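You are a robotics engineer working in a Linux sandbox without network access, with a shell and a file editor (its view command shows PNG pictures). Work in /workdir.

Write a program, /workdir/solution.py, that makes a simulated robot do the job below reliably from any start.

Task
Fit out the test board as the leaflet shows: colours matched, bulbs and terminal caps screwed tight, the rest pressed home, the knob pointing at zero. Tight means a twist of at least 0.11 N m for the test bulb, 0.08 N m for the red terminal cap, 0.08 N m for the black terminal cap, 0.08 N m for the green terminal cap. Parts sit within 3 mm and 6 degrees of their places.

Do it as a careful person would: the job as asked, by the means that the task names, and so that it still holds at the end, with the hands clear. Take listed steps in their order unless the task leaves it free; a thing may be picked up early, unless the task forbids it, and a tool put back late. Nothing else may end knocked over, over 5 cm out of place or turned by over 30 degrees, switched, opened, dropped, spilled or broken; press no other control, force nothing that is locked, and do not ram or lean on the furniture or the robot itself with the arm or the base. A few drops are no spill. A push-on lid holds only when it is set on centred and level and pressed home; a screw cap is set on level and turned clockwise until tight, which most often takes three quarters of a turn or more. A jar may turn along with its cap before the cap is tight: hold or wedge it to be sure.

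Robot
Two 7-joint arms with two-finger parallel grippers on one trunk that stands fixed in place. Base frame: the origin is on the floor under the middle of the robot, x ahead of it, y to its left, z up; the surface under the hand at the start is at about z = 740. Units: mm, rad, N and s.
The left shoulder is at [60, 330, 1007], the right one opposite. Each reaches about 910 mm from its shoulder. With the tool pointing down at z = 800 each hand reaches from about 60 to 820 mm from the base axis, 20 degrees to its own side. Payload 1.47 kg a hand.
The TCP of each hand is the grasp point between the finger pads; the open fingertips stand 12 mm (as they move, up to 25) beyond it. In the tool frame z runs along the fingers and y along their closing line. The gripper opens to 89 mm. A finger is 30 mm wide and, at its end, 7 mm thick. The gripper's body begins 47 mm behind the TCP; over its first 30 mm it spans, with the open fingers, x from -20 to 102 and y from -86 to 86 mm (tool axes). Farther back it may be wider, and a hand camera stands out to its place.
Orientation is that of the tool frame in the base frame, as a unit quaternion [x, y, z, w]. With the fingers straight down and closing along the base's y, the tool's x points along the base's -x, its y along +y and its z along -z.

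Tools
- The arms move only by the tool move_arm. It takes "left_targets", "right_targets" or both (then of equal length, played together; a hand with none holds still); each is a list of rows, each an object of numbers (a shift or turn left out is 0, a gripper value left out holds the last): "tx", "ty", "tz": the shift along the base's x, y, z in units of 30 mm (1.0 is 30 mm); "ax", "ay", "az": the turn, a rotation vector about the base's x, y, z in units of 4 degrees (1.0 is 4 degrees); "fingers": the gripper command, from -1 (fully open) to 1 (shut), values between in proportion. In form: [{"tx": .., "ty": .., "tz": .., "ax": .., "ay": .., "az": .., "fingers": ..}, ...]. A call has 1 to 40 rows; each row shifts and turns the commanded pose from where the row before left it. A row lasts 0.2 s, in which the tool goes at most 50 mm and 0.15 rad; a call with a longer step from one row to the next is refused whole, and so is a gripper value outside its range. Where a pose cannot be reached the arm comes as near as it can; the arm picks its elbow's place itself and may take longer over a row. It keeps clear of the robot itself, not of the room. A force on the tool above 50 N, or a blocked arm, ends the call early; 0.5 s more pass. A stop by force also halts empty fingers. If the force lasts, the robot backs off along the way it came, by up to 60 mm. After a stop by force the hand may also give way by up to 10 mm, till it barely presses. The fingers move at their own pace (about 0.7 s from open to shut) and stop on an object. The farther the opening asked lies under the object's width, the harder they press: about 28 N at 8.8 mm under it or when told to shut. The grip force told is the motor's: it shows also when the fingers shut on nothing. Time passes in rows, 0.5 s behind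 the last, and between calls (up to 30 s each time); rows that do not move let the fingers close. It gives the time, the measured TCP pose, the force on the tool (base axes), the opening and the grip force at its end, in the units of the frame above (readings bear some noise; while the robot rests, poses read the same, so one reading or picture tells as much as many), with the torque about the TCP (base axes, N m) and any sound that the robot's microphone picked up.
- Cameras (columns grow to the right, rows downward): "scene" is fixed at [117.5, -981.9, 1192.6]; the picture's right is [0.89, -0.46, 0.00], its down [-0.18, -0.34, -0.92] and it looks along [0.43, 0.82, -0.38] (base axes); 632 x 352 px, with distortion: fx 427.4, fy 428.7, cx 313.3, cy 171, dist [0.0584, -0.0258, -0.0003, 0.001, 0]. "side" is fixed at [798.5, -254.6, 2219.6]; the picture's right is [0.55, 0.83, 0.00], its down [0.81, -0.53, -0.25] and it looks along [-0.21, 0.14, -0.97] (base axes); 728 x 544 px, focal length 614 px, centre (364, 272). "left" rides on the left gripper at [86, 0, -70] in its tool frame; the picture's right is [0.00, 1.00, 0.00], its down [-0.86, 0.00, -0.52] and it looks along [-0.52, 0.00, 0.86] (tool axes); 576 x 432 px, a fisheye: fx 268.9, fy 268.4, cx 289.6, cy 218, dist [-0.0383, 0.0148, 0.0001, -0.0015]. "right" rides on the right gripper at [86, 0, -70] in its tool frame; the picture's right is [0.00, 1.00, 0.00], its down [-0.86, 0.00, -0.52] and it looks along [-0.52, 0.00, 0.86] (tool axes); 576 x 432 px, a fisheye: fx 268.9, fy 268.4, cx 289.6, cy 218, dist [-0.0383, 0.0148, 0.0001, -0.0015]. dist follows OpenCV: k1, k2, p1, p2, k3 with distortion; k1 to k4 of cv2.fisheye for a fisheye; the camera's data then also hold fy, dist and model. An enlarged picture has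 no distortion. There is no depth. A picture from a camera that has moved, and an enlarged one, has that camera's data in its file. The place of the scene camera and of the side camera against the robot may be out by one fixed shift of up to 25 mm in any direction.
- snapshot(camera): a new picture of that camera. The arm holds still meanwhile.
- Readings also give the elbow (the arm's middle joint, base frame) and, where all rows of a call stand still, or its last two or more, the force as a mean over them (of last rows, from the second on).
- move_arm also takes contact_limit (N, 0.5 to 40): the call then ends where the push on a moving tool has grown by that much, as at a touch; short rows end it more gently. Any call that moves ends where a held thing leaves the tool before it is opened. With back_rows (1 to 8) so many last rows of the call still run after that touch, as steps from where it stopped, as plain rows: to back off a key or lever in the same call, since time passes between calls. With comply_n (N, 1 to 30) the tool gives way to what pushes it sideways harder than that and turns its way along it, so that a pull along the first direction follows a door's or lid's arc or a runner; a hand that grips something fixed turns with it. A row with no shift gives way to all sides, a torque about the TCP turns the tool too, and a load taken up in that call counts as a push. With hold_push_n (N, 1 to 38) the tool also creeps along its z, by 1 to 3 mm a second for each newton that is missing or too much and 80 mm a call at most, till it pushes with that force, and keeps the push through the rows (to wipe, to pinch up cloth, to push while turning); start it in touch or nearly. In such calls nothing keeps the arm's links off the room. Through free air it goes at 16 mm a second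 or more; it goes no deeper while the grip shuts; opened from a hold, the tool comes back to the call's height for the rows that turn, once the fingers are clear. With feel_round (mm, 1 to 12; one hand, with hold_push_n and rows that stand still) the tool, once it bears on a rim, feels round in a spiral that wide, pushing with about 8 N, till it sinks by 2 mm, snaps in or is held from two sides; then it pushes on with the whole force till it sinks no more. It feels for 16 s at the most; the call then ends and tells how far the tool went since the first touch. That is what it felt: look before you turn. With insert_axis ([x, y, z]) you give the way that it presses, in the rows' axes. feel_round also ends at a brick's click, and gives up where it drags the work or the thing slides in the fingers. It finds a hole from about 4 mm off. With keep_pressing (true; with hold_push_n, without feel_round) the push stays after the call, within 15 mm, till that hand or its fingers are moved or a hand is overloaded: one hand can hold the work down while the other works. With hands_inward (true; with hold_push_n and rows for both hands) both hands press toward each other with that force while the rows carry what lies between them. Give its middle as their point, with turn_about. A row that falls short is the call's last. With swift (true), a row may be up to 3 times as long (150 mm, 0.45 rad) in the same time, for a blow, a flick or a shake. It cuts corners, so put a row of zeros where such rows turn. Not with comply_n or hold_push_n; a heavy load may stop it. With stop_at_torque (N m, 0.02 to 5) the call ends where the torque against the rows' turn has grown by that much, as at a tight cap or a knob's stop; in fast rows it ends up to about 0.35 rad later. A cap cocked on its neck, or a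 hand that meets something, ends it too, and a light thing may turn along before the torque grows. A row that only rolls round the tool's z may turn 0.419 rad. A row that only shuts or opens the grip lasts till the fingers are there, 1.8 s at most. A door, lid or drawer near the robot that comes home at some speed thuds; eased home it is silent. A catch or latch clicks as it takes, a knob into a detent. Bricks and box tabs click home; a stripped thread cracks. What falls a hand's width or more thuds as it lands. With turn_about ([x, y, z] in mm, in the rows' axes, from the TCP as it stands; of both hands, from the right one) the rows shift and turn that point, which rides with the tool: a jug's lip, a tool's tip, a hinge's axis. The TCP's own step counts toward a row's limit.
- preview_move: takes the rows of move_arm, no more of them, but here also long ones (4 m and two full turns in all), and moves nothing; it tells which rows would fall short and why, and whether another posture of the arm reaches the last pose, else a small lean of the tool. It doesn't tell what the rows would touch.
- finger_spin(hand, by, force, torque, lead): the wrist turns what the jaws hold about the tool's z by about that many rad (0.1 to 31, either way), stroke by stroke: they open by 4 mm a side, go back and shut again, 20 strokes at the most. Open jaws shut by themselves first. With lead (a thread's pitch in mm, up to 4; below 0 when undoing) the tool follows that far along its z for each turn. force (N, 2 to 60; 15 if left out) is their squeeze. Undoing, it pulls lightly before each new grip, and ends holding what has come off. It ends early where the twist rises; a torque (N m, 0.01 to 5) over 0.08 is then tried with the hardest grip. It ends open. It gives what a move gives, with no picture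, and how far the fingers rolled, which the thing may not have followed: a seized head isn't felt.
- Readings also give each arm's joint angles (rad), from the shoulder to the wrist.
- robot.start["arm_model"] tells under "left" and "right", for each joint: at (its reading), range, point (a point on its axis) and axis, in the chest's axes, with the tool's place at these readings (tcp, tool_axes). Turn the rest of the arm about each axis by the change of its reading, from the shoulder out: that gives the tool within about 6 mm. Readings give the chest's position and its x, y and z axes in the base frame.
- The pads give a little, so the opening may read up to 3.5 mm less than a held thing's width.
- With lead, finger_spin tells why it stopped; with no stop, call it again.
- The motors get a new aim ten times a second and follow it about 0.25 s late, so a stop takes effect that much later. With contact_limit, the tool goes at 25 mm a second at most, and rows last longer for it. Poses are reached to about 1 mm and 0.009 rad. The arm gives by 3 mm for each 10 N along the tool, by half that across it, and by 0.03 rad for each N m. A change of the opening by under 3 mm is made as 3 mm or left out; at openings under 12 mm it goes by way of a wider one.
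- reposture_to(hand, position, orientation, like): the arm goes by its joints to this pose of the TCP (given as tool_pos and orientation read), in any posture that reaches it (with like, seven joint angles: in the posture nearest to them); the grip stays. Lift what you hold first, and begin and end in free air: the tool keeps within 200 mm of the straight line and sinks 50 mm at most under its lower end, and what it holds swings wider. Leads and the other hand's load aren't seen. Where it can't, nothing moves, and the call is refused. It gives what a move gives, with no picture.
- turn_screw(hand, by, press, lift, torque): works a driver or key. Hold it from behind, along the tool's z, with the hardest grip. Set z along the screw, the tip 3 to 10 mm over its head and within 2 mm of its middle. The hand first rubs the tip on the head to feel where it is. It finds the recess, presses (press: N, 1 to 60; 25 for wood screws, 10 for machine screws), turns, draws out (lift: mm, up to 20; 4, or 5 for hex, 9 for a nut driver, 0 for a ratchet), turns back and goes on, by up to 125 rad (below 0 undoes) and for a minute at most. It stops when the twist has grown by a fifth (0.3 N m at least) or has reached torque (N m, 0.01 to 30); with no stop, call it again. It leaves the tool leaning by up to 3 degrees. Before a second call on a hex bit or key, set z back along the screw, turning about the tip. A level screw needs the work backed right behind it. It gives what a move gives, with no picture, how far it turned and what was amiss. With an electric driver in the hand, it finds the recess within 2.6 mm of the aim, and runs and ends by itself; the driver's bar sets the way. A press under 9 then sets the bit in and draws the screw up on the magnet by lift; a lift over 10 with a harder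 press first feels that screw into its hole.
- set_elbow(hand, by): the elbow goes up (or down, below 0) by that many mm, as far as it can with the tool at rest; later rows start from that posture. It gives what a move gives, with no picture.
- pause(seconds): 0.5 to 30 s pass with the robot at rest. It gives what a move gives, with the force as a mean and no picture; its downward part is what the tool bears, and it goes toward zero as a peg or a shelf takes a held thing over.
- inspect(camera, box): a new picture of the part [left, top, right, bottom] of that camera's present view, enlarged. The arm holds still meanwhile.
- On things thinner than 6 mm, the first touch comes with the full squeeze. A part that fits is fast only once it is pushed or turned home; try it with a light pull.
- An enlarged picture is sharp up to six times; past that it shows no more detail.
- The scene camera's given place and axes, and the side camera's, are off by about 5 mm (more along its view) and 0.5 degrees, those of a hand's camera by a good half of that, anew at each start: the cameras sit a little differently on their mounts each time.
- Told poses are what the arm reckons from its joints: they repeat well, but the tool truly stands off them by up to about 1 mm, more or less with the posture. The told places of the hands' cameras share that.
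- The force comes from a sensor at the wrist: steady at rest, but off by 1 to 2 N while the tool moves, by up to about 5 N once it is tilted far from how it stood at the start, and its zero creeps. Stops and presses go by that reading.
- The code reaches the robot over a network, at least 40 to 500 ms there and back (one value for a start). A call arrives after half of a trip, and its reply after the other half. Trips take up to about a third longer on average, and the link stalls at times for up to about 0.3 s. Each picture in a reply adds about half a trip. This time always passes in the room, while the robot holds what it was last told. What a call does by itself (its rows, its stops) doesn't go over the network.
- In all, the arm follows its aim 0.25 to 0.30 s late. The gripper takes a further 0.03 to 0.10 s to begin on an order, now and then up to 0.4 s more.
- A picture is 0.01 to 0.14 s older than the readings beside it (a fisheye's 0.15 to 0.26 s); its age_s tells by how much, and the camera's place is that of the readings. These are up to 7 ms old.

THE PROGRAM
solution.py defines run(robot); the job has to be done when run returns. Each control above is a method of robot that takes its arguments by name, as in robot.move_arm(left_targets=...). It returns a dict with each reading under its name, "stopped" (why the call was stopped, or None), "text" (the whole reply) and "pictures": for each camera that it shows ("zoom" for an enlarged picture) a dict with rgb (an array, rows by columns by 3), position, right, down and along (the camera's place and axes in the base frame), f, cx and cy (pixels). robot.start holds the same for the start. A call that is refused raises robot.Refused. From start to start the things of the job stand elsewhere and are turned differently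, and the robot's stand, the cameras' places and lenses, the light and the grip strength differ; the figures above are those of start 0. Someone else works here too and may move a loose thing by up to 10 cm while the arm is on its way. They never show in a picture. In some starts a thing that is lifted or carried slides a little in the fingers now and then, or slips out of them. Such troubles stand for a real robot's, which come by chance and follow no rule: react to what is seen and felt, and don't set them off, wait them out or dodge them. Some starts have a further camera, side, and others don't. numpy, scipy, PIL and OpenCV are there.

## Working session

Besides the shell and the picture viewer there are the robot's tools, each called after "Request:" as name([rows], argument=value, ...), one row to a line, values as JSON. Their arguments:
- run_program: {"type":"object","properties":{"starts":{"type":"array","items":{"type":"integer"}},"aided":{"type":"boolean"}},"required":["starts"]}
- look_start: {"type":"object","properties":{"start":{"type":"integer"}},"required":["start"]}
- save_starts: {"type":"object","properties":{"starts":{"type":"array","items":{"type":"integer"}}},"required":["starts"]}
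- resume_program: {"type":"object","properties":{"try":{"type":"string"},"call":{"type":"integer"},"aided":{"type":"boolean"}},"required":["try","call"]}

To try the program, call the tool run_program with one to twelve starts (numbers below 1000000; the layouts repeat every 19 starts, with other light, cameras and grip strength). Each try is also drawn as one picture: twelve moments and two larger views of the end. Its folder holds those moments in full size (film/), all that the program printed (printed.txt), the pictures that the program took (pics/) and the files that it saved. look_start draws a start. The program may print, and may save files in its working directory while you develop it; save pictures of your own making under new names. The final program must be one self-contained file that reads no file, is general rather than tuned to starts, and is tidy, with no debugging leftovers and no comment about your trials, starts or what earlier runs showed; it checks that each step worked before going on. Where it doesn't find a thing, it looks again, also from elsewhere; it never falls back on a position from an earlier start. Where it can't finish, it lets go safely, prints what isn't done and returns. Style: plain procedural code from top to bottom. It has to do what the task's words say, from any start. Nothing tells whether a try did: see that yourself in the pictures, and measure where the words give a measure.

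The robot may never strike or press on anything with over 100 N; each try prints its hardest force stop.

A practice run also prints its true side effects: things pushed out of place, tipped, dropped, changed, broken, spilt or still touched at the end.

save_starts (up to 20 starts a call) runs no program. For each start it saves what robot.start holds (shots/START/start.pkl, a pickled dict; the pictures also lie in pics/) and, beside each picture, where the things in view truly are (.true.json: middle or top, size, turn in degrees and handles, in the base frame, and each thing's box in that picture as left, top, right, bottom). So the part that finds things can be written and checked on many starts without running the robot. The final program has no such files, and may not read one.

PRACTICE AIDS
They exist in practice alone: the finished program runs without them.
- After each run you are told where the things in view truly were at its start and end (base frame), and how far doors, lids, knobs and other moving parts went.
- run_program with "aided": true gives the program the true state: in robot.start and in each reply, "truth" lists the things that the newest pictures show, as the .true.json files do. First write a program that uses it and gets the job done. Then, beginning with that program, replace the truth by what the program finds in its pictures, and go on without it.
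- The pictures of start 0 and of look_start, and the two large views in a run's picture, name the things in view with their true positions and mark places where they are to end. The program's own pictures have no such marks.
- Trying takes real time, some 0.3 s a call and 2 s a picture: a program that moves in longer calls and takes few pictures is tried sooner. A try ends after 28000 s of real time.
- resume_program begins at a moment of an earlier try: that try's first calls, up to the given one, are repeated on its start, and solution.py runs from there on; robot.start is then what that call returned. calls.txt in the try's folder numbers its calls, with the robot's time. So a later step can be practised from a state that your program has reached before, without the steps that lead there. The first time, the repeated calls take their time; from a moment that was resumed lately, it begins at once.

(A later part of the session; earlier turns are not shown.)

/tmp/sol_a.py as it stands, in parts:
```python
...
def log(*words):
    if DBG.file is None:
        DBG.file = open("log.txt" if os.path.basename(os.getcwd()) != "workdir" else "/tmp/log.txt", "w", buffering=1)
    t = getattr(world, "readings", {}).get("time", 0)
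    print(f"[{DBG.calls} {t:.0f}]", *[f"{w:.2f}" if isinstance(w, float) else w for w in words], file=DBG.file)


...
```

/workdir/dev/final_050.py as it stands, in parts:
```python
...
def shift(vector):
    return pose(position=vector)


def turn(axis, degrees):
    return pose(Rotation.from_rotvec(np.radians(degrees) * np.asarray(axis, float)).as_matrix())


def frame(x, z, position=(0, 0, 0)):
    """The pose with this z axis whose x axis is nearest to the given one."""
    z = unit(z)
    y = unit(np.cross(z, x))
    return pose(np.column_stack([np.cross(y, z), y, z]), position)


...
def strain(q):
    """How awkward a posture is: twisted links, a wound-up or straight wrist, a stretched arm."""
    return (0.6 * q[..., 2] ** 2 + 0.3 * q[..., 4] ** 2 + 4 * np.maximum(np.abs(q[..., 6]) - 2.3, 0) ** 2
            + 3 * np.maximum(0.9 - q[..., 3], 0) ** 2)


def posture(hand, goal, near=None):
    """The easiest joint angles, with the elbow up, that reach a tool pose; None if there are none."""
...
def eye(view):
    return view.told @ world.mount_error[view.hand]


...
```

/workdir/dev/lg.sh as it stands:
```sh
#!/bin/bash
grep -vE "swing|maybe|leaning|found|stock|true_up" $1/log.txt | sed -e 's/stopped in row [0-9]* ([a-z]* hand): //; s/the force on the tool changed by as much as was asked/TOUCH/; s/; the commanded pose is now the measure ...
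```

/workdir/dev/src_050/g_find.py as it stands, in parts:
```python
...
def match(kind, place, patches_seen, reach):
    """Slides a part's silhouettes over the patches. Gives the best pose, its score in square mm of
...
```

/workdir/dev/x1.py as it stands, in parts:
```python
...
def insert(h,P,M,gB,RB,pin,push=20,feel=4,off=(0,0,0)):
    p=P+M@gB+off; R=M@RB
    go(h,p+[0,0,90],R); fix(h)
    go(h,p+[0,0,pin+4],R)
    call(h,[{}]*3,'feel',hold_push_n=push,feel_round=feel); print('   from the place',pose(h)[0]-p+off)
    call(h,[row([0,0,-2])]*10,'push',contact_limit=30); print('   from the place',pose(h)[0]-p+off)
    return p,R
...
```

```bash
cd /workdir; cat > dev/slips.py <<'E'
import glob,re,numpy as np
vec=lambda s:np.array([float(x) for x in s.split()])
for f in sorted(glob.glob('/workdir/runs/0[234]*/log.txt')):
    L=open(f).read().split('\n'); picks=0
    for i,l in enumerate(L):
        picks+=' PICK ' in l
        if 'SETBACK' in l and 'slipped out' in l:
            name=re.search(r'the (.*) slipped',l).group(1)
            js=[k for k in range(i) if ' PICK ' in L[k]]
            if not js: continue
            j=js[-1]
            p0=vec(re.search(r'\] PICK[^\[]*\[([^\]]*)\]',L[j]).group(1))
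            g=[k for k in range(j,i) if 'contact_limit' in L[k]]
            ct=lambda k:tuple(map(int,re.match(r'\[(\d+) (\d+)\]',L[k]).groups()))
            d=[k for k in range(j,i) if 'left the tool' in L[k] or 'thud' in L[k]]
            at=re.search(r'\} \[([^\]]*)\]',L[d[0]]).group(1) if d else None
            nx=[k for k in range(i,len(L)) if re.search(r' (PICK|DRAG) '+name,L[k])]
            p1=vec(re.search(r'\] (?:PICK|DRAG)[^\[]*\[([^\]]*)\]',L[nx[0]]).group(1)) if nx else None
            e=ct(d[0] if d else i); s=ct(g[0]) if g else ct(j)
            print(f[14:-8].replace('_start','/'),name[:12],'pick#',picks,'touches',len(g),'dcall',e[0]-s[0],'dt',e[1]-s[1],p0.round().astype(int)[:2],None if at is None else vec(at).round().astype(int),None if p1 is None else p1.round().astype(int))
E
python3 dev/slips.py
```

```text
022/52 black capaci pick# 2 touches 3 dcall 18 dt 31 [659 306] [430  35 948] None
022/52 link pick# 17 touches 1 dcall 4 dt 8 [394 421] [412 369 834] [404 370 746]
022/52 knob pick# 21 touches 1 dcall 5 dt 10 [ 562 -407] [ 551 -250  864] [ 565 -274  749]
023/3 black termin pick# 21 touches 1 dcall 2 dt 3 [ 568 -326] [ 567 -328  822] [ 564 -328  749]
023/5 link pick# 15 touches 1 dcall 4 dt 6 [416 216] [364 193 822] [352 225 746]
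025/59 fuse pick# 4 touches 1 dcall 2 dt 3 [ 308 -102] [ 312 -105  818] [ 311 -112  751]
025/60 link pick# 14 touches 1 dcall 3 dt 6 [334 146] [346  97 846] [331 146 746]
025/71 black capaci pick# 10 touches 3 dcall 24 dt 44 [685 407] [371   0 905] None
031/67 knob pick# 17 touches 5 dcall 6 dt 11 [ 352 -396] [ 265 -235  792] [ 274 -215  749]
031/68 fuse pick# 4 touches 1 dcall 2 dt 4 [406 -60] [403 -64 833] [410 -67 752]
032/1 orange lens pick# 10 touches 1 dcall 4 dt 9 [ 596 -490] [ 569 -283  860] [ 601 -328  749]
032/2 green lens pick# 27 touches 2 dcall 14 dt 25 [322 -88] [ 450 -245  857] [ 529 -335  749]
033/1 green lens pick# 8 touches 1 dcall 2 dt 4 [459 -93] [472 -79 826] [ 425 -145  748]
034/109 black capaci pick# 2 touches 8 dcall 51 dt 136 [673 339] None [679 287 775]
034/109 black capaci pick# 3 touches 5 dcall 29 dt 73 [679 287] [694 276 817] [596 164 778]
034/72 green termin pick# 26 touches 1 dcall 4 dt 9 [ 389 -359] [ 502 -166  857] [ 604 -326  749]
034/73 green lens pick# 18 touches 1 dcall 3 dt 5 [ 457 -411] [ 453 -311  836] [ 478 -336  748]
034/77 green lens pick# 23 touches 1 dcall 2 dt 4 [ 622 -579] None [ 496 -595  748]
035/109 black capaci pick# 1 touches 5 dcall 32 dt 79 [663 322] [662 304 815] [689 328 780]
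040/223 green termin pick# 22 touches 1 dcall 3 dt 5 [ 502 -524] [ 470 -251  855] [ 550 -303  749]
043/315 link pick# 18 touches 2 dcall 15 dt 25 [406 178] [516  31 869] [415 418 746]
043/315 link pick# 20 touches 1 dcall 3 dt 5 [406 178] [414 149 851] [432 176 746]
043/317 yellow capac pick# 7 touches 1 dcall 3 dt 6 [493 418] [494 167 880] [442  91 756]
043/317 blue capacit pick# 10 touches 1 dcall 2 dt 4 [434   9] [433   8 826] [437   9 755]
043/322 knob pick# 27 touches 1 dcall 2 dt 3 [ 603 -283] [ 603 -283  828] [ 615 -286  749]
044/315 link pick# 1 touches 1 dcall 2 dt 3 [549  13] [537  32 875] [542   7 787]
048/324 blue capacit pick# 12 touches 1 dcall 2 dt 2 [812  38] [802  42 829] [826  29 754]
048/332 link pick# 14 touches 1 dcall 2 dt 3 [820 229] [820 230 827] [817 226 747]
049/334 link pick# 17 touches 1 dcall 3 dt 7 [406 136] [430 -16 925] [ 419 -122  746]
049/356 bulb pick# 15 touches 1 dcall 2 dt 2 [786 255] [739 248 819] [779 258 759]
```

```bash
cd /workdir; for d in runs/03[6-9]* runs/04*; do if grep -q rocked $d/log.txt 2>/dev/null; then echo "$d $(grep rocked $d/log.txt | sed -E 's/.*rocked \[([^]]*)\] \[([^]]*)\].*/\2/' | awk '{printf "%s ", $3}') | $(grep -v cpu $d/printed.txt | tr '\n' ';' | cut -c1-170)"; fi; done; d=$(grep -l rocked runs/049*/log.txt | head -1); bash dev/lg.sh $(dirname $d) | grep -vE "pins|bore|examine" | sed -n 1,30p
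```

```text
runs/036_start109 -23.2 -22. -23.4 -23.6 -23.3 -21.8 -23.9 -23.5  | Setback: the black capacitor has to be taken otherwise;
runs/036_start128 -26.2 -26.5 -24.1 -26.4 -26.7 -26.9 -26.2 -26.  | Setback: the black capacitor has to be taken otherwise;
runs/036_start147 -22.3 -23.5 -23.8 -22.9 -18.8  | Setback: the black capacitor has to be taken otherwise;
runs/036_start185 -25.  | Setback: the black capacitor has to be taken otherwise;
runs/039_start109 -11.7 -16.8 -19.9 -18. -0.2  | Setback: the black capacitor is not held as it should be;Setback: something is in the way of the black capacitor;Setback: something is in the way of the black capacitor;S
runs/039_start128 -13.6 -20.2 -16.6 -16.2 -20.6 -0.8  | Setback: the black capacitor has to be taken otherwise;
runs/039_start147 -15.6 -13.5 -13.5 -11.8 -14.5  | Setback: the black capacitor has to be taken otherwise;
runs/039_start185 -20.8 -17.9 -18.7 -5.8 -3.9 -9.6 -7.7 -4.4 -5.7 -0.3  | Setback: the black capacitor is not where it was;
runs/040_start204 -20.5 -18.9 -16.4 -13.5 -6.7 0.  | Setback: the black capacitor has to be taken otherwise;Setback: the bulb cannot be reached;The board is fitted out.;
runs/040_start223 -20. -18.5 -19.4 -18.8 -15.8 -0.7  | Setback: the yellow capacitor did not go in;Setback: the right hand was stopped on its way;Setback: the green terminal cap slipped out of the fingers;The board is fitted 
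runs/040_start242 -19.8 -12.8 -17. -19.4 -16.2 -15.9 -17.6 -18.7 -14.3 -0.3  | Setback: the yellow capacitor could not be picked up;Setback: the link has to be taken otherwise;The board is fitted out.;
runs/040_start261 -14.7 -8.2 -11.1 -10.1 -9.6 0.3  | Setback: the blue capacitor could not be picked up;The board is fitted out.;
runs/043_start318 -20.1 -16.9 -17.3 -13.7 -0.1  | Setback: the bulb is not held as it should be;Setback: something is in the way of the bulb;Setback: something is in the way of the bulb;Setback: something is in the way o
runs/049_start337 -14.8 -9.2 -14.8 -13.7 -15.5 0.1  | The board is fitted out.;
runs/049_start356 -19.2 -19.3 -19.4 -18.2 -20.2  | Setback: the black capacitor has to be taken otherwise;Setback: the bulb is not where it was;Setback: the bulb is not where it was;Setback: the bulb is not where it was;S
[50 81] table 294.00 994.00 -656.00 542.00 leaflet [ 732.4 -186. 762.07 228. ] racks [array([517.76, 281.82, 286.72, 172.33]), array([ 697.38, -335.98, 101.71, 136.86])]
[69 122] table 294.00 994.00 -654.00 544.00 leaflet [ 734.76 -184. 761.96 234. ] racks [array([515.93, 285.63, 287.6 , 172.96]), array([ 699.94, -333.24, 104.59, 137.76])]
[75 160] HOLD [[ 0.8 0. -0.6 ]
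 [534.12 291.75 782.4 ]] [659.04 316.21 774.5 ]
[79 180] right {cl5} [533.8 291.9 785. ] F [0.0, -0.3, 0.5] w 0.00 TOUCH
[90 197] PICK black capacitor left axial [658.72 323.31 774.45] cost 3.11 z [ 0. 0. -1.] w 24.92 36.92
[93 211] hover black capacitor fit 0.78 0.89 moved [-0.76 -0.1 0.33] [ 0.13 0.21 -88.66]
[94 216] left {cl5} [658.7 322.6 803.1] F [0.6, -0.1, 0.1] w 37.20 
[98 233] rocked [662.1 323.9 816. ] [ 0.1 -0.5 -14.8] [536. 290.5 784. ] [ 3.2 -1. 27.2]
[105 256] rocked [660.1 325.3 811.4] [-2.7 2.3 -9.2] [535.2 290.6 784.1] [ 2.3 -1.2 27.5]
[112 277] rocked [660.3 324.2 809.8] [ -1.5 -0.6 -14.8] [534. 291.3 784.2] [ 0.9 -1.2 28.1]
[119 298] rocked [660.1 323.7 810.2] [ -1.8 1.8 -13.7] [536.1 290.4 784.3] [ 4.3 -0.1 26.9]
[126 320] rocked [658.9 323. 809.5] [ -2.1 -1.1 -15.5] [531.8 292.7 784.3] [-1.4 -0.8 28.8]
[133 340] rocked [661.4 323. 817. ] [ 0.6 -0.1 0.1] [533.7 290.9 784.2] [ 0.4 -2. 28. ]
[136 347] PASS black capacitor left axial
[144 363] grip black capacitor left 2 fit 0.54 foot moved [ 8.01 -0.03 -5.72] turned [-2.23 -3.62 59.8 ] SLID
[145 370] right {cl5} [431.3 -19.6 937. ] F [-0.7, 0.1, 0.0] w 42.90 
[150 375] grip black capacitor right 2 fit 0.91 foot moved [-0.08 -0.11 0.63] turned [-2.04 -0.43 -0.21] 
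[151 375] grip black capacitor right 1 fit 1.00 foot moved [ 0.03 0. -0.03] turned [ 0. -0.22 0. ] 
[151 375] PUT black capacitor right [359.25 -1.98 752.2 ] z [ 0. 0.01 -1. ]
[154 384] grip black capacitor right 1 fit 0.87 foot moved [-0.01 0. -0.93] turned [ 0. -0.06 0. ] 
[155 389] right {cl4} [360.2 -0.2 774.4] F [-0.3, 0.0, -0.1] w 24.70 TOUCH
[209 480] table 294.00 992.00 -654.00 546.00 leaflet [ 733.29 -178. 760.87 234. ] racks [array([521.75, 310.54, 307.93, 209.13]), array([ 700.51, -333.26, 102.36, 136.77])]
[209 480] PICK fuse right carry [ 651.73 -395.95 754.5 ] cost 19.87 z [ 0. -0.01 -1. ] w 54.00 72.00
[212 493] hover fuse fit 0.99 1.22 moved [-0.15 0.5 -0.06] [-0.02 0.14 0.14]
[213 499] right {cl5} [ 652.5 -393. 767.7] F [-0.2, 0.0, -0.2] w 72.00 
[216 504] grip fuse right 1 fit 1.28 foot moved [-0.26 0. 0.57] turned [ 0. -1.13 0. ] 
[216 504] PUT fuse right [368.94 -90.85 753.45] z [-0.09 0.05 -0.99]
[219 510] grip fuse right 1 fit 1.17 foot moved [-0.07 0. 0.92] turned [ 0. -1.35 0. ] 
[220 515] right {cl4} [367.1 -89.8 766.4] F [-0.3, -0.1, -0.2] w 54.10 TOUCH
```

```bash
cd /workdir; cat dev/src/h_plan.py
```

```text
# ---------------------------------------------------------------- choosing grasps and places
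# A grasp's use is "axial" (from the top, ready to set the part in), "side" or "foot" (by the shank, across or along
# it, ready to pass it on), "carry" (only to lay it elsewhere) or "rough" (the same, but askew, so that it is not
# known how the part comes to sit). A grip is a part's pose in the tool frame.

STANDOFF = 65.0
SURE_DEPTH = 2.5  # a grasp must still hold if the fingers stop this much too early
SIDEWAYS = frame(-Z, -X)
FROM_ABOVE = frame(X, -Z)
LENGTHWISE = frame(Y, -X)
FINGER_ROOM = ((18, 4, 0), (12, 2, 3), (14, 0, 6), (7, 2, 9), (5, 0, 16))  # spare opening, margin, cost


def gripped(kind, tips):
    """The grip and the opening when the middle of the fingertips has this pose in the part's frame."""
    x, y, z = apply(inverse(tips), kind.points).T
    y = y[(np.abs(x) < 15) & (z < 0) & (z > -40)]
    y = y if len(y) > 2 else np.zeros(1)
    return inverse(tips @ shift([0, (y.max() + y.min()) / 2, -tip(np.ptp(y))])), np.ptp(y)


def facing(kind, place, direction, step=180):
    """The roll about a part's axis, in whole steps unless it is round, that turns its x toward a direction."""
    x, y, _ = direction @ place[:3, :3]
    degrees = np.degrees(np.arctan2(y, x))
    return turn(Z, degrees if kind.round else step * round(degrees / step))


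def squared(part):
    """A part's pose with x up if it lies, and ahead if it stands."""
    return part.pose @ facing(part.kind, part.pose, Z if abs(part.pose[2, 2]) < 0.9 else X)


def attitudes(kind, use, own):
    """Orientations of the tool in the frame of a part with this pose, each with a cost."""
    if use == "rough":
        return [(0, pose(own[:3, :3].T) @ frame(heading(yaw), -Z) @ turn(X, skew) @ turn(Y, tilt))
                for yaw, skew, tilt in product(range(0, 360, 12), (0, -15, 15), range(-45, 46, 15))]
    rolls = [turn(Z, roll) for roll in range(0, 360, 12 if kind.round else 180 if use == "foot" else 90)]
    if use == "axial":
        return [(0, roll @ FROM_ABOVE) for roll in rolls]
    if use == "foot":
        return [(8, roll) for roll in rolls]
    if use == "side":
        return [(6 + abs(pitch) / 2, roll @ SIDEWAYS @ turn(Y, pitch)) for roll in rolls for pitch in (0, -10, 10)]
    leans = {"fuse": (0, -12, 12), "lens": ()}.get(kind.family, (0,))
    return ([(0, roll @ SIDEWAYS @ turn(Y, pitch)) for roll in rolls for pitch in range(0, 360, 12)]
            + [((20 if kind is BULB else 8) + abs(lean) / 2, turn(Z, roll) @ LENGTHWISE @ turn(Z, flip) @ turn(X, lean))
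               for roll, flip, lean in product(range(0, 360, 12), (0, 180), leans)])


def footholds(kind, use, attitude):
    """Poses of the fingertips in a part's frame, each with a cost, the cheapest first."""
    if use == "axial":
        return [(rise, shift((kind.hold + rise) * Z) @ attitude) for rise in (0, 2.5, 5)]
    if use == "foot":
        return [(0, shift(kind.shank * Z) @ attitude)]
    levels = [kind.shank - 15] if use == "side" else kind.waists
    centred = use == "side" or kind is LINK and abs(attitude[2, 1]) > 0.9  # a pad must bear on both pins or on none
    depths = (9, 6.5, 4.4, 3) + (0, -3, -6) * (use == "rough")
    spots = product(enumerate(levels), (0,) if centred else (0, -7, 7, -11.5, 11.5), depths)
    return sorted(((2 * k + abs(across) / 3 + max(12 / max(depth, 3), 7 - depth),
                    shift(height * Z) @ attitude @ shift([across, 0, depth]))
                   for (k, height), across, depth in spots), key=lambda foothold: foothold[0])


def finger_room(place, width):
    """The cost and the opening with which the fingers can come to a pose and shut there, or None."""
    shut = apply(place, pad_points(round(width))) - 1.2 * Z
    if free(shut, 0):
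        for spare, margin, cost in FINGER_ROOM:
            if free(shut, margin) and free(apply(place, hand_points(round(width + spare))) - 1.2 * Z, margin):
                return cost, min(width + spare, OPEN)
    return None


def effort(hand, place, back=STANDOFF):
    """How hard it is for an arm to work at a pose, and to come from above or behind it; None if it cannot."""
    q = posture(hand, place)
    if q is None:
        return None
    for stop in (place, shift(back * Z) @ place, place @ shift(-back * Z)):
        there = posture(hand, stop, q)
        if (there is None or strain(there) > 2.1 or np.abs(there[:, None] - JOINT_RANGE).min() < 0.08
                or not fits(hand, stop, there, PALM_POINTS, 4)
                or gap_between_arms(limb(hand, stop, there, PALM_POINTS), RESTING_LIMB[OTHER[hand]]) < 50):
            return None
    return 4 * strain(q) + 2 * max(1.3 - q[3], 0) + 20 * max(q[3] - 2.5, 0) + 0.2 * abs(q[6])


def grasps(hand, part, use):
    """Yields the grasps of one use with which a hand can take a part, the more upright ones first."""
    own, options = squared(part), []
    for cost, attitude in attitudes(part.kind, use, own):
        _, closing, along = (own @ attitude)[2, :3]
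        tilt, skew = np.degrees(np.arccos(np.clip(-along, -1, 1))), np.degrees(np.arcsin(min(abs(closing), 1)))
        if tilt < 62 and skew < 36:
            options.append((cost + tilt / 4 + skew / 3, attitude))
    for cost, attitude in sorted(options, key=lambda option: option[0]):
        if posture(hand, pose((own @ attitude)[:3, :3], middle(part)) @ shift(-25 * Z)) is None:
            continue
        best = None
        for extra, tips in footholds(part.kind, use, attitude):
            cheaper = best is None or cost + extra < best.cost
            if cheaper and apply(own @ tips, [15 * X, -15 * X])[:, 2].min() > world.table + 1.2:
                grip, width = gripped(part.kind, tips)
                tried = any(close(own @ inverse(grip), failed, 8, 15) for failed in world.failed_grasps)
                room = None if tried or width < 8 else finger_room(own @ inverse(grip), width)
                if (room is not None and (best is None or cost + extra + room[0] < best.cost)
                        and gripped(part.kind, tips @ shift(-SURE_DEPTH * Z))[1] > width - 1.5):
                    best = SimpleNamespace(part=part, hand=hand, use=use, tool=inverse(grip), width=width,
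                                           gap=room[1], cost=cost + extra + room[0])
        if best is not None:
            work = effort(hand, own @ best.tool)
            if work is not None:
                best.cost += work
                yield best


def grip_of(grasp):
    return inverse(squared(grasp.part) @ grasp.tool) @ grasp.part.pose


def next_seat(kind):
    return world.board @ next(seat for step_kind, seat in world.steps + STEPS if step_kind is kind)


def seating(kind, hand, grip, width):
    """The cost and the part's pose for the easiest way to bring a part so gripped to its seat, or None."""
    options = []
    for roll in range(0, 360, {"knob": 360, "bulb": 30, "lens": 30, "cap": 30}.get(kind.family, 180)):
        seat = next_seat(kind) @ turn(Z, roll)
        place = seat @ inverse(grip)
        room, work = finger_room(place, width), effort(hand, place, 48)
        if room is not None and work is not None:
            options.append((room[0] + work, seat))
    return min(options, key=lambda option: option[0], default=None)


def setting_hands(kind):
    """The hands that can set a part in once it has been passed to them, with the cost."""
    grip, width = gripped(kind, shift(max(kind.shank + 2.5, kind.hold) * Z) @ FROM_ABOVE)
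    ways = {hand: seating(kind, hand, grip, width) for hand in HANDS}
    return {hand: way[0] for hand, way in ways.items() if way is not None}


def direct_grasp(part, setters):
    """The best grasp that brings a part to its seat without laying it down again, or None."""
    options = []
    for hand, cost in setters.items():
        options += [(cost + grasp.cost, grasp) for use in ("side", "foot")
                    for grasp in islice(grasps(OTHER[hand], part, use), 3)]
        for grasp in islice(grasps(hand, part, "axial"), 30):
            way = seating(part.kind, hand, grip_of(grasp), grasp.width)
            if way is not None:
                options.append((way[0] + grasp.cost, grasp))
    return min(options, key=lambda option: option[0], default=(0, None))[1]


def clearings(kind, near):
    """Bare spots on the table, the roomy ones that both arms reach first."""
    bare = (world.heights[0] < world.table + 0.5) & footprint(world.table_top)
    room = CELL * cv2.distanceTransform(np.uint8(bare), cv2.DIST_L2, 5)[::7, ::7].ravel()
    spots = MAP_CORNER + CELL * np.indices(MAP_SHAPE)[:, ::7, ::7].reshape(2, -1).T
    reach = np.max([np.linalg.norm(spots - SHOULDER[hand][:2], axis=1) for hand in HANDS], axis=0)
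    edge = spots[:, 0] - world.table_top[:, 0].min()
    cost = (np.maximum(kind.radius + 25 - room, 0) + np.maximum(reach - 620, 0) / 4 + np.maximum(65 - edge, 0) / 2
            + np.linalg.norm(spots - near[:2], axis=1) / 100)
    for doubtful in world.to_look_at:
        room[np.linalg.norm(spots - doubtful[:2], axis=1) < 70] = 0
    chosen = []
    for k in np.argsort(cost + 1000 * (room < 0.6 * kind.radius + 12))[:600]:
        if all(np.linalg.norm(spots[k] - spot) > 25 for spot in chosen):
            chosen.append(spots[k])
    return chosen[:40]


def better_place(kind, hand, grip, width, near):
    """A pose on the bare table where a hand can lay a part so gripped and from where it can go to its seat."""
    setters, best = setting_hands(kind), None
    toward_wrist = facing(kind, grip, -Z)
    ways = [turn(Y, tilt) @ turn(Z, 180) @ inverse(toward_wrist) for tilt in kind.rests]
    for count, spot in enumerate(clearings(kind, near)):
        if best is not None and best[0] < 12 + 2 * count:
            break
        for attitude, yaw in product(ways, range(0, 360, 30)):
            rest_pose = laid(kind, turn(Z, yaw) @ attitude, spot, world.table)
            place = rest_pose @ inverse(grip)
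            if place[2, 2] > -0.4 or not free(apply(rest_pose, kind.points[::3]) + 0.5 * Z, 8):
                continue
            room = finger_room(shift(0.5 * Z) @ place, width)
            work = None if room is None else effort(hand, place)
            onward = None if work is None else direct_grasp(SimpleNamespace(kind=kind, pose=rest_pose), setters)
            if onward is not None and (best is None or count + room[0] + work + onward.cost < best[0]):
                best = count + room[0] + work + onward.cost, rest_pose
    return None if best is None else best[1]


def any_place(kind, hand, grip, width, near):
    """A pose on or just over the bare table where a hand can leave a part so gripped, leaning toward a rest."""
    def fall(lean):
        (x, y, z), rests = (FROM_ABOVE @ lean @ grip)[2, :3], np.radians(kind.rests)
        nearness = np.hypot(x, y * kind.round) * np.sin(rests) + z * np.cos(rests)
        return np.arccos(min(nearness.max(), 1)) + 0.3 * np.linalg.norm(twist(np.eye(4), lean))

    leans = [turn(axis, tilt) for axis in (Y, X) for tilt in range(-60, 61, 15)]
    for lean, lift, spot in product(sorted(leans, key=fall), (0,) if kind is BULB else (0, 10), clearings(kind, near)):
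        own = laid(kind, frame([*(spot - SHOULDER[hand][:2]), 0], -Z) @ lean @ grip, spot, world.table + lift)
        place = own @ inverse(grip)
        if (lean[2, 2] > 0.99 or finger_room(shift(0.5 * Z) @ place, width)) and effort(hand, place) is not None:
            return own
    raise Setback("there is no place to lay the " + kind.name)


def carrying_grasp(part):
    """The best grasp with which a part can be moved to a better place, or else to any place; or None."""
    options = [grasp for hand in HANDS for grasp in islice(grasps(hand, part, "carry"), 12)]
    options = sorted(options, key=lambda grasp: grasp.cost)[:8]
    for grasp in options:
        if better_place(part.kind, grasp.hand, grip_of(grasp), grasp.width, middle(part)) is not None:
            return grasp
        grasp.cost += 100
    return options[0] if options else None


def loose_parts(kind=None):
    return [part for part in world.parts
            if part.pose is not None and not part.done and (kind is None or part.kind is kind)]


def best_grasp(part, setters):
    """The best grasp of a part: one that leads straight to its seat, unless moving it first is much easier."""
    direct = direct_grasp(part, setters)
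    carrying = carrying_grasp(part) if direct is None or direct.cost > 20 else None
    if carrying is not None:
        carrying.cost += 18
    return min(filter(None, (direct, carrying)), key=lambda grasp: grasp.cost, default=None)


def rough_grasp(part):
    """The best grasp of a part that is hemmed in, taking it as narrowly as may be; or None."""
    options = [grasp for hand in HANDS for grasp in islice(grasps(hand, part, "rough"), 40)]
    return min(options, key=lambda grasp: grasp.cost + 2 * grasp.width, default=None)


def pressing(spot, tilts=(0, 15, -15, 30, -30, 45, -45)):
    """Tool poses in which the shut fingertips bear on a spot."""
    for tilt, yaw in product(tilts, range(0, 360, 30)):
        yield frame(heading(yaw), -Z, spot) @ turn(Y, tilt) @ shift([15 * np.sign(tilt), 0, -tip(0)])


def rack_under(part):
    """The middle of the top of the rack that is nearest to a part."""
    return min((rack[1::2].mean(0) for rack in world.racks), key=lambda top: np.linalg.norm(top - middle(part)))


def pulling_grasp(hand, part):
    """The best grasp of a part that stands on a rack, with the camera turned away from the rack's middle; or None."""
    away = unit(middle(part) - rack_under(part))
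    return min(grasps(hand, part, "axial"), default=None,
               key=lambda grasp: grasp.cost - 100 * (squared(part) @ grasp.tool)[:3, 0] @ away)


def steadying(grasp):
    """How the other hand can hold down the rack on which a part stands while this grasp takes it; or None."""
    hand, rack, taking = OTHER[grasp.hand], rack_under(grasp.part), squared(grasp.part) @ grasp.tool
    taker = [limb(grasp.hand, stop, posture(grasp.hand, taking), hand_points(round(grasp.gap)))
             for stop in (taking, shift(STANDOFF * Z) @ taking)]
    for share in (0.3, 0.2, 0.1, 0):  # the nearer to the part, the less the rack can tip
        for place in pressing(rack + share * (middle(grasp.part) - rack) * [1, 1, 0], (30, 45, 53)):
            if finger_room(shift(3 * Z) @ place, 0) and effort(hand, place) is not None:
                holder = limb(hand, place, posture(hand, place), hand_points(0))
                if all(gap_between_arms(holder, other) > 45 for other in taker):
                    return place
    return None


def dragging(part, setters):
    """How the shut fingertips, pressed on a part's top, can drag it to where it can be gripped; or None."""
    points = apply(part.pose, part.kind.points)
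    crest, on_table = points[points[:, 2] > points[:, 2].max() - 2].mean(0) + 0.5 * Z, footprint(world.table_top)
    ways = [distance * heading(bearing) for distance in (25, 50, 75, 100) for bearing in range(0, 360, 20)]
    rolls = part.kind.round and not part.kind.small
    ways.sort(key=lambda way: np.linalg.norm(way) + rolls * np.linalg.norm(np.cross(way, part.pose[:3, 2])))
    for size, way in product((0.8, 0.6), ways):  # the part turns aside where its corners meet something
        core = size * points + (1 - size) * middle(part) + 2 * Z
        if (all(free(core + share * way, 0) for share in (0.25, 0.5, 0.75)) and free(points + way + 3 * Z, 0)
                and on_table[cells(points + way + 25 * unit(way))].all()
                and best_grasp(SimpleNamespace(kind=part.kind, pose=shift(way) @ part.pose), setters)):
            for place, hand in product(pressing(crest), HANDS):
                if all(finger_room(stop, 0) and effort(hand, stop) is not None for stop in (place, shift(way) @ place)):
                    return SimpleNamespace(part=part, hand=hand, use="drag", place=place, way=way)
    return None


def on_its_seat(part):
    return np.linalg.norm((part.pose - next_seat(part.kind))[:2, 3]) < 6


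def over_board(spot):
    return bool((np.abs(apply(inverse(world.board), spot)[:2]) < BOARD_HALF).all())


def failures(part):
    return sum(np.linalg.norm(failed[:3, 3] - middle(part)) < 60 for failed in world.failed_grasps)


def last_resort(part, setters):
    """A way to drag a part free that is hemmed in, or a rough grasp, which comes first on the board; or None."""
    redraw([part])
    rough = rough_grasp(part) if failures(part) < 3 else None
    if rough is not None and over_board(middle(part)):
        return rough
    world.failed_grasps.clear()
    return dragging(part, setters) or rough


def grasp_among(wanted):
    """The grasp with which to go on: of one of these parts if that goes well, else of one that is in its way."""
    redraw(wanted)
    setters, options = setting_hands(wanted[0].kind), []
    for part in wanted:
        redraw([part])
        options.append(best_grasp(part, setters) if failures(part) < 3 else None)
    if any(options):
        return min(filter(None, options), key=lambda grasp: grasp.cost)
    for part, neighbour in product(wanted, loose_parts()):
        if neighbour is not part and np.linalg.norm(middle(part) - middle(neighbour)) < 90:
            redraw([part, neighbour])
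            if best_grasp(part, setters):
                redraw([neighbour])
                grasp = carrying_grasp(neighbour)
                if grasp is not None:
                    return grasp
    return next(filter(None, (last_resort(part, setters) for part in wanted)), None)


def choose_grasp(kind):
    """The grasp that leads on to a part of this kind, or None. One that is loose on the board comes first."""
    parts = loose_parts(kind)
    groups = list(filter(on_its_seat, parts)), [part for part in parts if over_board(middle(part))], parts
    return next(filter(None, map(grasp_among, filter(None, groups))), None)
```

```bash
cd /workdir; sed -n 95,170p dev/src/a_base.py; grep -n "BOARD_HALF =" dev/src/*; grep -n "def footprint" -A8 dev/src/e_scene.py; grep -n "def map_fixtures" -A42 dev/src/e_scene.py; cat dev/dryall.sh; grep -n MEETING dev/src/*
```

```text
JOINT_RANGE = np.array([[-2.95, 2.95], [-1.92, 1.95], [-2.95, 2.95], [0.2, 2.9],
                        [-2.95, 2.95], [-1.55, 3.0], [-2.95, 2.95]])
FLANGE_TO_TOOL = np.diag([-1.0, -1, 1])


def rotations(axis, angles):
    angles = np.asarray(angles, float)
    result = np.zeros(angles.shape + (3, 3))
    i, j = (axis + 1) % 3, (axis + 2) % 3
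    result[..., axis, axis] = 1
    result[..., i, i] = result[..., j, j] = np.cos(angles)
    result[..., j, i], result[..., i, j] = np.sin(angles), -np.sin(angles)
    return result


def elbow_and_wrist(hand, q):
    sign = -SIDE[hand]
    upper = rotations(2, sign * q[..., 0]) @ rotations(1, q[..., 1]) @ rotations(2, sign * q[..., 2])
    elbow = SHOULDER[hand] + upper @ UPPER_ARM
    return elbow, elbow + upper @ rotations(1, q[..., 3]) @ FOREARM


def tool_at(hand, q):
    links = [rotations(1, angle) if k % 2 else rotations(2, -SIDE[hand] * angle) for k, angle in enumerate(q)]
    link6 = np.linalg.multi_dot(links[:6])
    return pose(link6 @ links[6] @ FLANGE_TO_TOOL, elbow_and_wrist(hand, q)[1] + link6 @ WRIST)


def wrap(angle):
    return (angle + np.pi) % (2 * np.pi) - np.pi


def postures(hand, goal):
    """All joint angles that reach a tool pose, sampled along the last joint."""
    sign = -SIDE[hand]
    q7 = np.arange(-2.8, 2.8, 0.025)
    link6 = goal[:3, :3] @ FLANGE_TO_TOOL @ rotations(2, -sign * q7)
    reach = goal[:3, 3] - link6 @ WRIST - SHOULDER[hand]
    upper, fore = np.linalg.norm(UPPER_ARM), np.linalg.norm(FOREARM)
    cosine = ((reach ** 2).sum(1) - upper ** 2 - fore ** 2) / (2 * upper * fore)
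    q4 = np.arccos(np.clip(cosine, -1, 1)) + np.arctan2(*UPPER_ARM[::2]) - np.arctan2(*FOREARM[::2])
    in4 = rotations(1, -q4) @ UPPER_ARM + FOREARM
    in6 = np.einsum("nji,nj->ni", link6, reach)
    sine = -in6[:, 1] / in4[:, 0]
    possible = (np.abs(cosine) < 0.98) & (np.abs(sine) < 1)
    q7, q4, in4, in6, sine, link6 = (a[possible] for a in (q7, q4, in4, in6, sine, link6))
    found = []
    for q5 in (np.arcsin(sine), wrap(np.pi - np.arcsin(sine))):
        q6 = wrap(np.arctan2(in4[:, 0] * np.cos(q5), in4[:, 2]) - np.arctan2(in6[:, 0], in6[:, 2]))
        link3 = link6 @ rotations(1, -q6) @ rotations(2, -q5) @ rotations(1, -q4)
        for way in (1, -1):
            q1 = np.arctan2(way * link3[:, 1, 2], way * link3[:, 0, 2])
            q2 = way * np.arccos(np.clip(link3[:, 2, 2], -1, 1))
            q3 = np.arctan2(way * link3[:, 2, 1], -way * link3[:, 2, 0])
            found.append(np.column_stack([sign * q1, q2, sign * q3, q4, sign * q5, q6, q7]))
    q = np.vstack(found)
    return q[((q > JOINT_RANGE[:, 0]) & (q < JOINT_RANGE[:, 1])).all(1)]


def strain(q):
    """How awkward a posture is: twisted links, a wound-up or straight wrist, a stretched arm."""
    return (0.6 * q[..., 2] ** 2 + 0.3 * q[..., 4] ** 2 + 4 * np.maximum(np.abs(q[..., 6]) - 2.3, 0) ** 2
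            + 3 * np.maximum(0.9 - q[..., 3], 0) ** 2)


def posture(hand, goal, near=None):
    """The easiest joint angles, with the elbow up, that reach a tool pose; None if there are none."""
    if np.linalg.norm(apply(goal, -WRIST[2] * Z) - SHOULDER[hand]) > 725:
        return None
    q = postures(hand, goal)
    if near is not None:
        q = q[np.abs(q[:, 6] - near[6]) < 1.5]
    if not len(q):
        return None
    cost = strain(q) - elbow_and_wrist(hand, q)[0][:, 2] / 150
    return q[cost.argmin()] if strain(q[cost.argmin()]) < 2.2 else None
dev/src/b_shapes.py:146:BOARD_HALF = (114, 184)  # of its depth and of its width
78:def footprint(points):
79-    return paint(np.zeros(MAP_SHAPE, np.uint8), (points[:, 1::-1] - MAP_CORNER[::-1]) / CELL, 1) > 0
80-
81-
82-def opened(mask, size):
83-    return cv2.morphologyEx(np.uint8(mask), cv2.MORPH_OPEN, np.ones((size, size))) > 0
84-
85-
86-# ---------------------------------------------------------------- the board and the cameras
184:def map_fixtures(views):
185-    """Finds the table's edges, the racks and the leaflet, and draws them and the board into the map of heights."""
186-    table = patches(opened(colour_mosaic(views, "table", world.table) > 0.3, 5), 3000)
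187-    (near, right), (far, left) = np.percentile(np.vstack(table), [0.02, 99.98], axis=0)
188-    world.table_top = box((near, far), (right, left), (world.table,))
189-    on_table = footprint(world.table_top)
190-    world.clutter = [(colour, apply(world.board, body)) for colour, body in BOARD_BODIES]
191-    rim = footprint(apply(world.board, box((-121, 121), (-191, 191), (0,))))
192-    wood = ~opened(colour_mosaic(views, "wood", world.table + RACK_HEIGHT - 1) < 0.4, 5)
193-    world.racks = []
194-    ground = np.moveaxis(np.indices(MAP_SHAPE), 0, -1) * CELL + MAP_CORNER
195-    fixtures = np.where(ground[..., 0] > far - 10, world.table + 900, world.table)
196-    foot = find_leaflet(views, on_table)
197-    if foot is not None:
198-        along, width = unit(foot[1] - foot[0]), np.linalg.norm(foot[1] - foot[0])
199-        leaflet = frame(np.cross(along, Z), Z, foot[0])
200-        back, across = np.moveaxis((ground - foot[0, :2]) @ leaflet[:2, :2], -1, 0)
201-        covered = (back > -2) & (across > -4) & (across < width + 4)
202-        rise = np.clip(LEAFLET_SLOPE * (back + 4), 0, LEAFLET_HEIGHT)
203-        fixtures = np.maximum(fixtures, world.table + covered * rise)
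204-        sheet = [(-2, 0), (LEAFLET_HEIGHT / LEAFLET_SLOPE, LEAFLET_HEIGHT), (230, LEAFLET_HEIGHT), (230, 0)]
205-        world.clutter.append(("white", apply(leaflet, [(x, y, z) for x, z in sheet for y in (-4, width + 4)])))
206-        wood &= ~covered
207-    for patch in patches(opened(wood & on_table & ~rim, 15), 4000):
208-        world.racks.append(prism(cv2.boxPoints(cv2.minAreaRect(patch)), world.table, world.table + RACK_HEIGHT))
209-    for body in [apply(world.board, body) for _, body in BOARD_BODIES] + world.racks:
210-        fixtures = np.maximum(fixtures, footprint(body) * body[:, 2].max())
211-    world.fixtures = np.float32(fixtures)
212-    log("table", near, far, right, left, "leaflet", None if foot is None else foot[:, :2].ravel(), "racks", [np.r_[r.mean(0)[:2], np.ptp(r, axis=0)[:2]] for r in world.racks])  #DBG
213-    redraw()
214-
215-
216-def get_bearings():
217-    """Surveys the table, finds the board, trues up the cameras on it and maps the fixtures. Gives the views."""
218-    views = survey()
219-    balance_colours(views)
220-    find_board(views)
221-    map_fixtures(views)
222-    close_ups = []
223-    for distance in (200, 250):
224-        holes = apply(world.board, HOLES.mean(0))
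225-        for hand in HANDS[::-1]:
226-            outward = unit((holes - SHOULDER[hand]) * [1, 1, 0])
cd /workdir; export OMP_NUM_THREADS=1
python3 dev/dry.py 0 2 4 6 8 10 12 14 16 18 > /tmp/d1.txt 2>&1 &
python3 dev/dry.py 1 3 5 7 9 11 13 15 17 > /tmp/d2.txt 2>&1
wait; cat /tmp/d1.txt /tmp/d2.txt | uniq -c | cut -c1-160
dev/src/i_work.py:298:MEETING = np.array([430.0, 0, 915])
dev/src/i_work.py:324:    own = frame(X + Z, -across, MEETING + 45 * Z) if use == "foot" else frame(Z + across, Z - across, MEETING)
```

```bash
cd /workdir; sed -n 1,60p dev/dry.py; cat > /tmp/m.py <<'E'
import sys; sys.path.insert(0,'/workdir/dev')
import importlib.util, numpy as np
sp=importlib.util.spec_from_file_location('S','/workdir/dev/final_050.py'); S=importlib.util.module_from_spec(sp); sp.loader.exec_module(S)
from itertools import product
X,Y,Z=S.X,S.Y,S.Z
def cost(h,P):
    q=S.posture(h,P)
    if q is None: return 9
    q2=S.posture(h,P@S.shift(-80*Z),q)
    if q2 is None: return 9
    m=min(np.abs(a[:,None]-S.JOINT_RANGE).min() for a in (q,q2))
    return max(S.strain(q),S.strain(q2))+(m<0.1)*3
for use in ('side','foot'):
  print(use,'left holds the shank')
  for x in (430,480,530,580,630):
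    row=[]
    for y in range(400,-401,-100):
        best=[]
        for yaw in (0,-20,20,-40,40):
            R=S.turn(Z,yaw); M=np.array([x,y,915.])
            own=S.shift(M+45*Z*(use=='foot'))@R@(S.frame(X+Z,-Y) if use=='foot' else S.frame(Z+Y,Z-Y))
            A=own@S.shift(45*Z)@S.FROM_ABOVE; B=own@(S.SIDEWAYS if use=='side' else np.eye(4))@S.shift(-15*Z)
            best.append((max(cost('left',B),cost('right',A)),yaw))
        row.append('%3.1f/%3.1f%+3d'%(best[0][0],*min(best)))
    print(x,'  '.join(row))
E
python3 /tmp/m.py
```

```text
"""dry run of the whole job on saved scenes with a kinematic robot and perfect perception"""
import sys; sys.path.insert(0,'/workdir/dev')
from topview import *
from fake import Fake
import time
class F(Fake):
    verbose=False
    def move_arm(s,**k):
        r=super().move_arm(**k); r['text']=''
        if 'feel_round' in k:
            h=[h for h in S.HANDS if h+'_targets' in k][0]; s.put(h,S.shift(-(W.held[h].kind.entry+2)*S.Z)@s.pose(h)); r['text']='heard: snap'
        elif 'hold_push_n' in k: r['text']=''
        return r
    def finger_spin(s,hand,**k): s.r=dict(s.r,text='rose to the torque'); s.n+=1; return s.r
def shuts_on(h,w,a=0): W.robot.r[h+'_width']=w; W.readings=W.robot.r; return True
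S.shuts_on=shuts_on
S.refine=lambda kind,place,*a:(place,1.0)
S.aim_pointer=S.find_bore=lambda *a:a[-2]; S.examine=lambda p,v:(p.pose,1.0)
S.press_home=S.screw_tight=lambda *a:(True,0); S.turn_to_zero=lambda *a:True; S.find_pins=lambda k,p,*a:p; S.map_fixtures=lambda v:None
_drag=S.drag
def drag(g):
    g.part.pose=S.shift(g.way)@g.part.pose; _drag(g)
S.drag=drag
def sink(h,goal,*a): S.nudge(h,goal+2.5*S.Z-S.tool(h)[:3,3]); W.sounds=["snap"]
S.sink=sink
S.event=lambda *a,**k:None
for n in map(int,sys.argv[1:]):
    S.DBG.file=open(f'/tmp/dry{n}.txt','w',buffering=1)
    robot=F(n); S.begin(robot); load_scene(n); t=time.time(); truth_parts=list(W.parts)
    def stock(v):
        for p in truth_parts:
            if not any(p is q for q in W.parts) and p.pose is not None: W.parts.append(p)
        S.redraw()
    S.take_stock=stock
    for p in W.parts: p.fit=1.0
    bad=[]; S.persist(S.make_safe)
    while W.steps:
        if not S.persist(S.advance,W.steps[0][0]): bad.append(W.steps[0][0].name)
        W.steps.pop(0)
    for h in S.HANDS: S.rest(h)
    print(n,'calls',robot.n,'time',round(robot.r['time']),'cpu',round(time.time()-t),bad,flush=True)
side left holds the shank
430 0.2/0.1-20  0.3/0.1-40  0.4/0.1-40  0.4/0.1-40  0.4/0.4 +0  0.4/0.4-20  0.4/0.2+40  0.3/0.2+20  0.2/0.2 +0
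480 0.1/0.0-40  0.2/0.1-40  0.4/0.1-40  1.2/0.4-40  0.4/0.4 +0  0.4/0.4 +0  0.3/0.3-20  0.2/0.1+20  0.1/0.1 +0
530 0.3/0.1-20  0.2/0.1-40  0.3/0.1-40  0.3/0.3 +0  0.3/0.3 +0  0.3/0.3+40  0.3/0.3 +0  0.2/0.1+20  9.0/0.4+20
580 9.0/9.0-40  0.2/0.1-20  0.2/0.1-40  0.3/0.2-40  0.3/0.3 +0  0.3/0.3 +0  0.2/0.2 +0  0.2/0.1+20  9.0/9.0-40
630 9.0/9.0-40  9.0/0.2-20  0.2/0.2-20  0.2/0.2 +0  0.2/0.2 +0  0.2/0.2 +0  0.2/0.2+20  9.0/9.0-40  9.0/9.0-40
foot left holds the shank
430 0.3/0.2-20  0.3/0.2-40  3.4/3.1-40  3.6/3.3-20  1.3/1.3 +0  3.6/3.2+20  3.4/1.2-20  0.3/0.2+20  1.5/0.2+20
480 1.3/0.2-20  0.4/0.3-20  3.4/3.0-40  1.0/1.0 +0  1.0/1.0 +0  1.1/1.1 +0  3.4/0.3+20  0.3/0.2+20  1.3/0.7-20
530 1.2/1.2 +0  1.2/0.3-20  1.1/0.4-20  1.0/1.0 +0  1.0/1.0 +0  1.0/1.0 +0  1.1/0.3+20  1.2/0.3+20  1.2/1.2 +0
580 1.0/1.0 +0  1.0/0.8+20  1.0/0.4-20  1.0/1.0 +0  1.0/1.0 +0  1.0/0.4+20  1.1/0.4+20  1.1/1.1 +0  9.0/9.0-40
630 9.0/9.0-40  1.0/1.0 +0  1.0/1.0 +0  0.8/0.5-20  0.8/0.8 +0  1.0/0.8+20  0.9/0.9-20  0.9/0.9 +0  9.0/9.0-40
```

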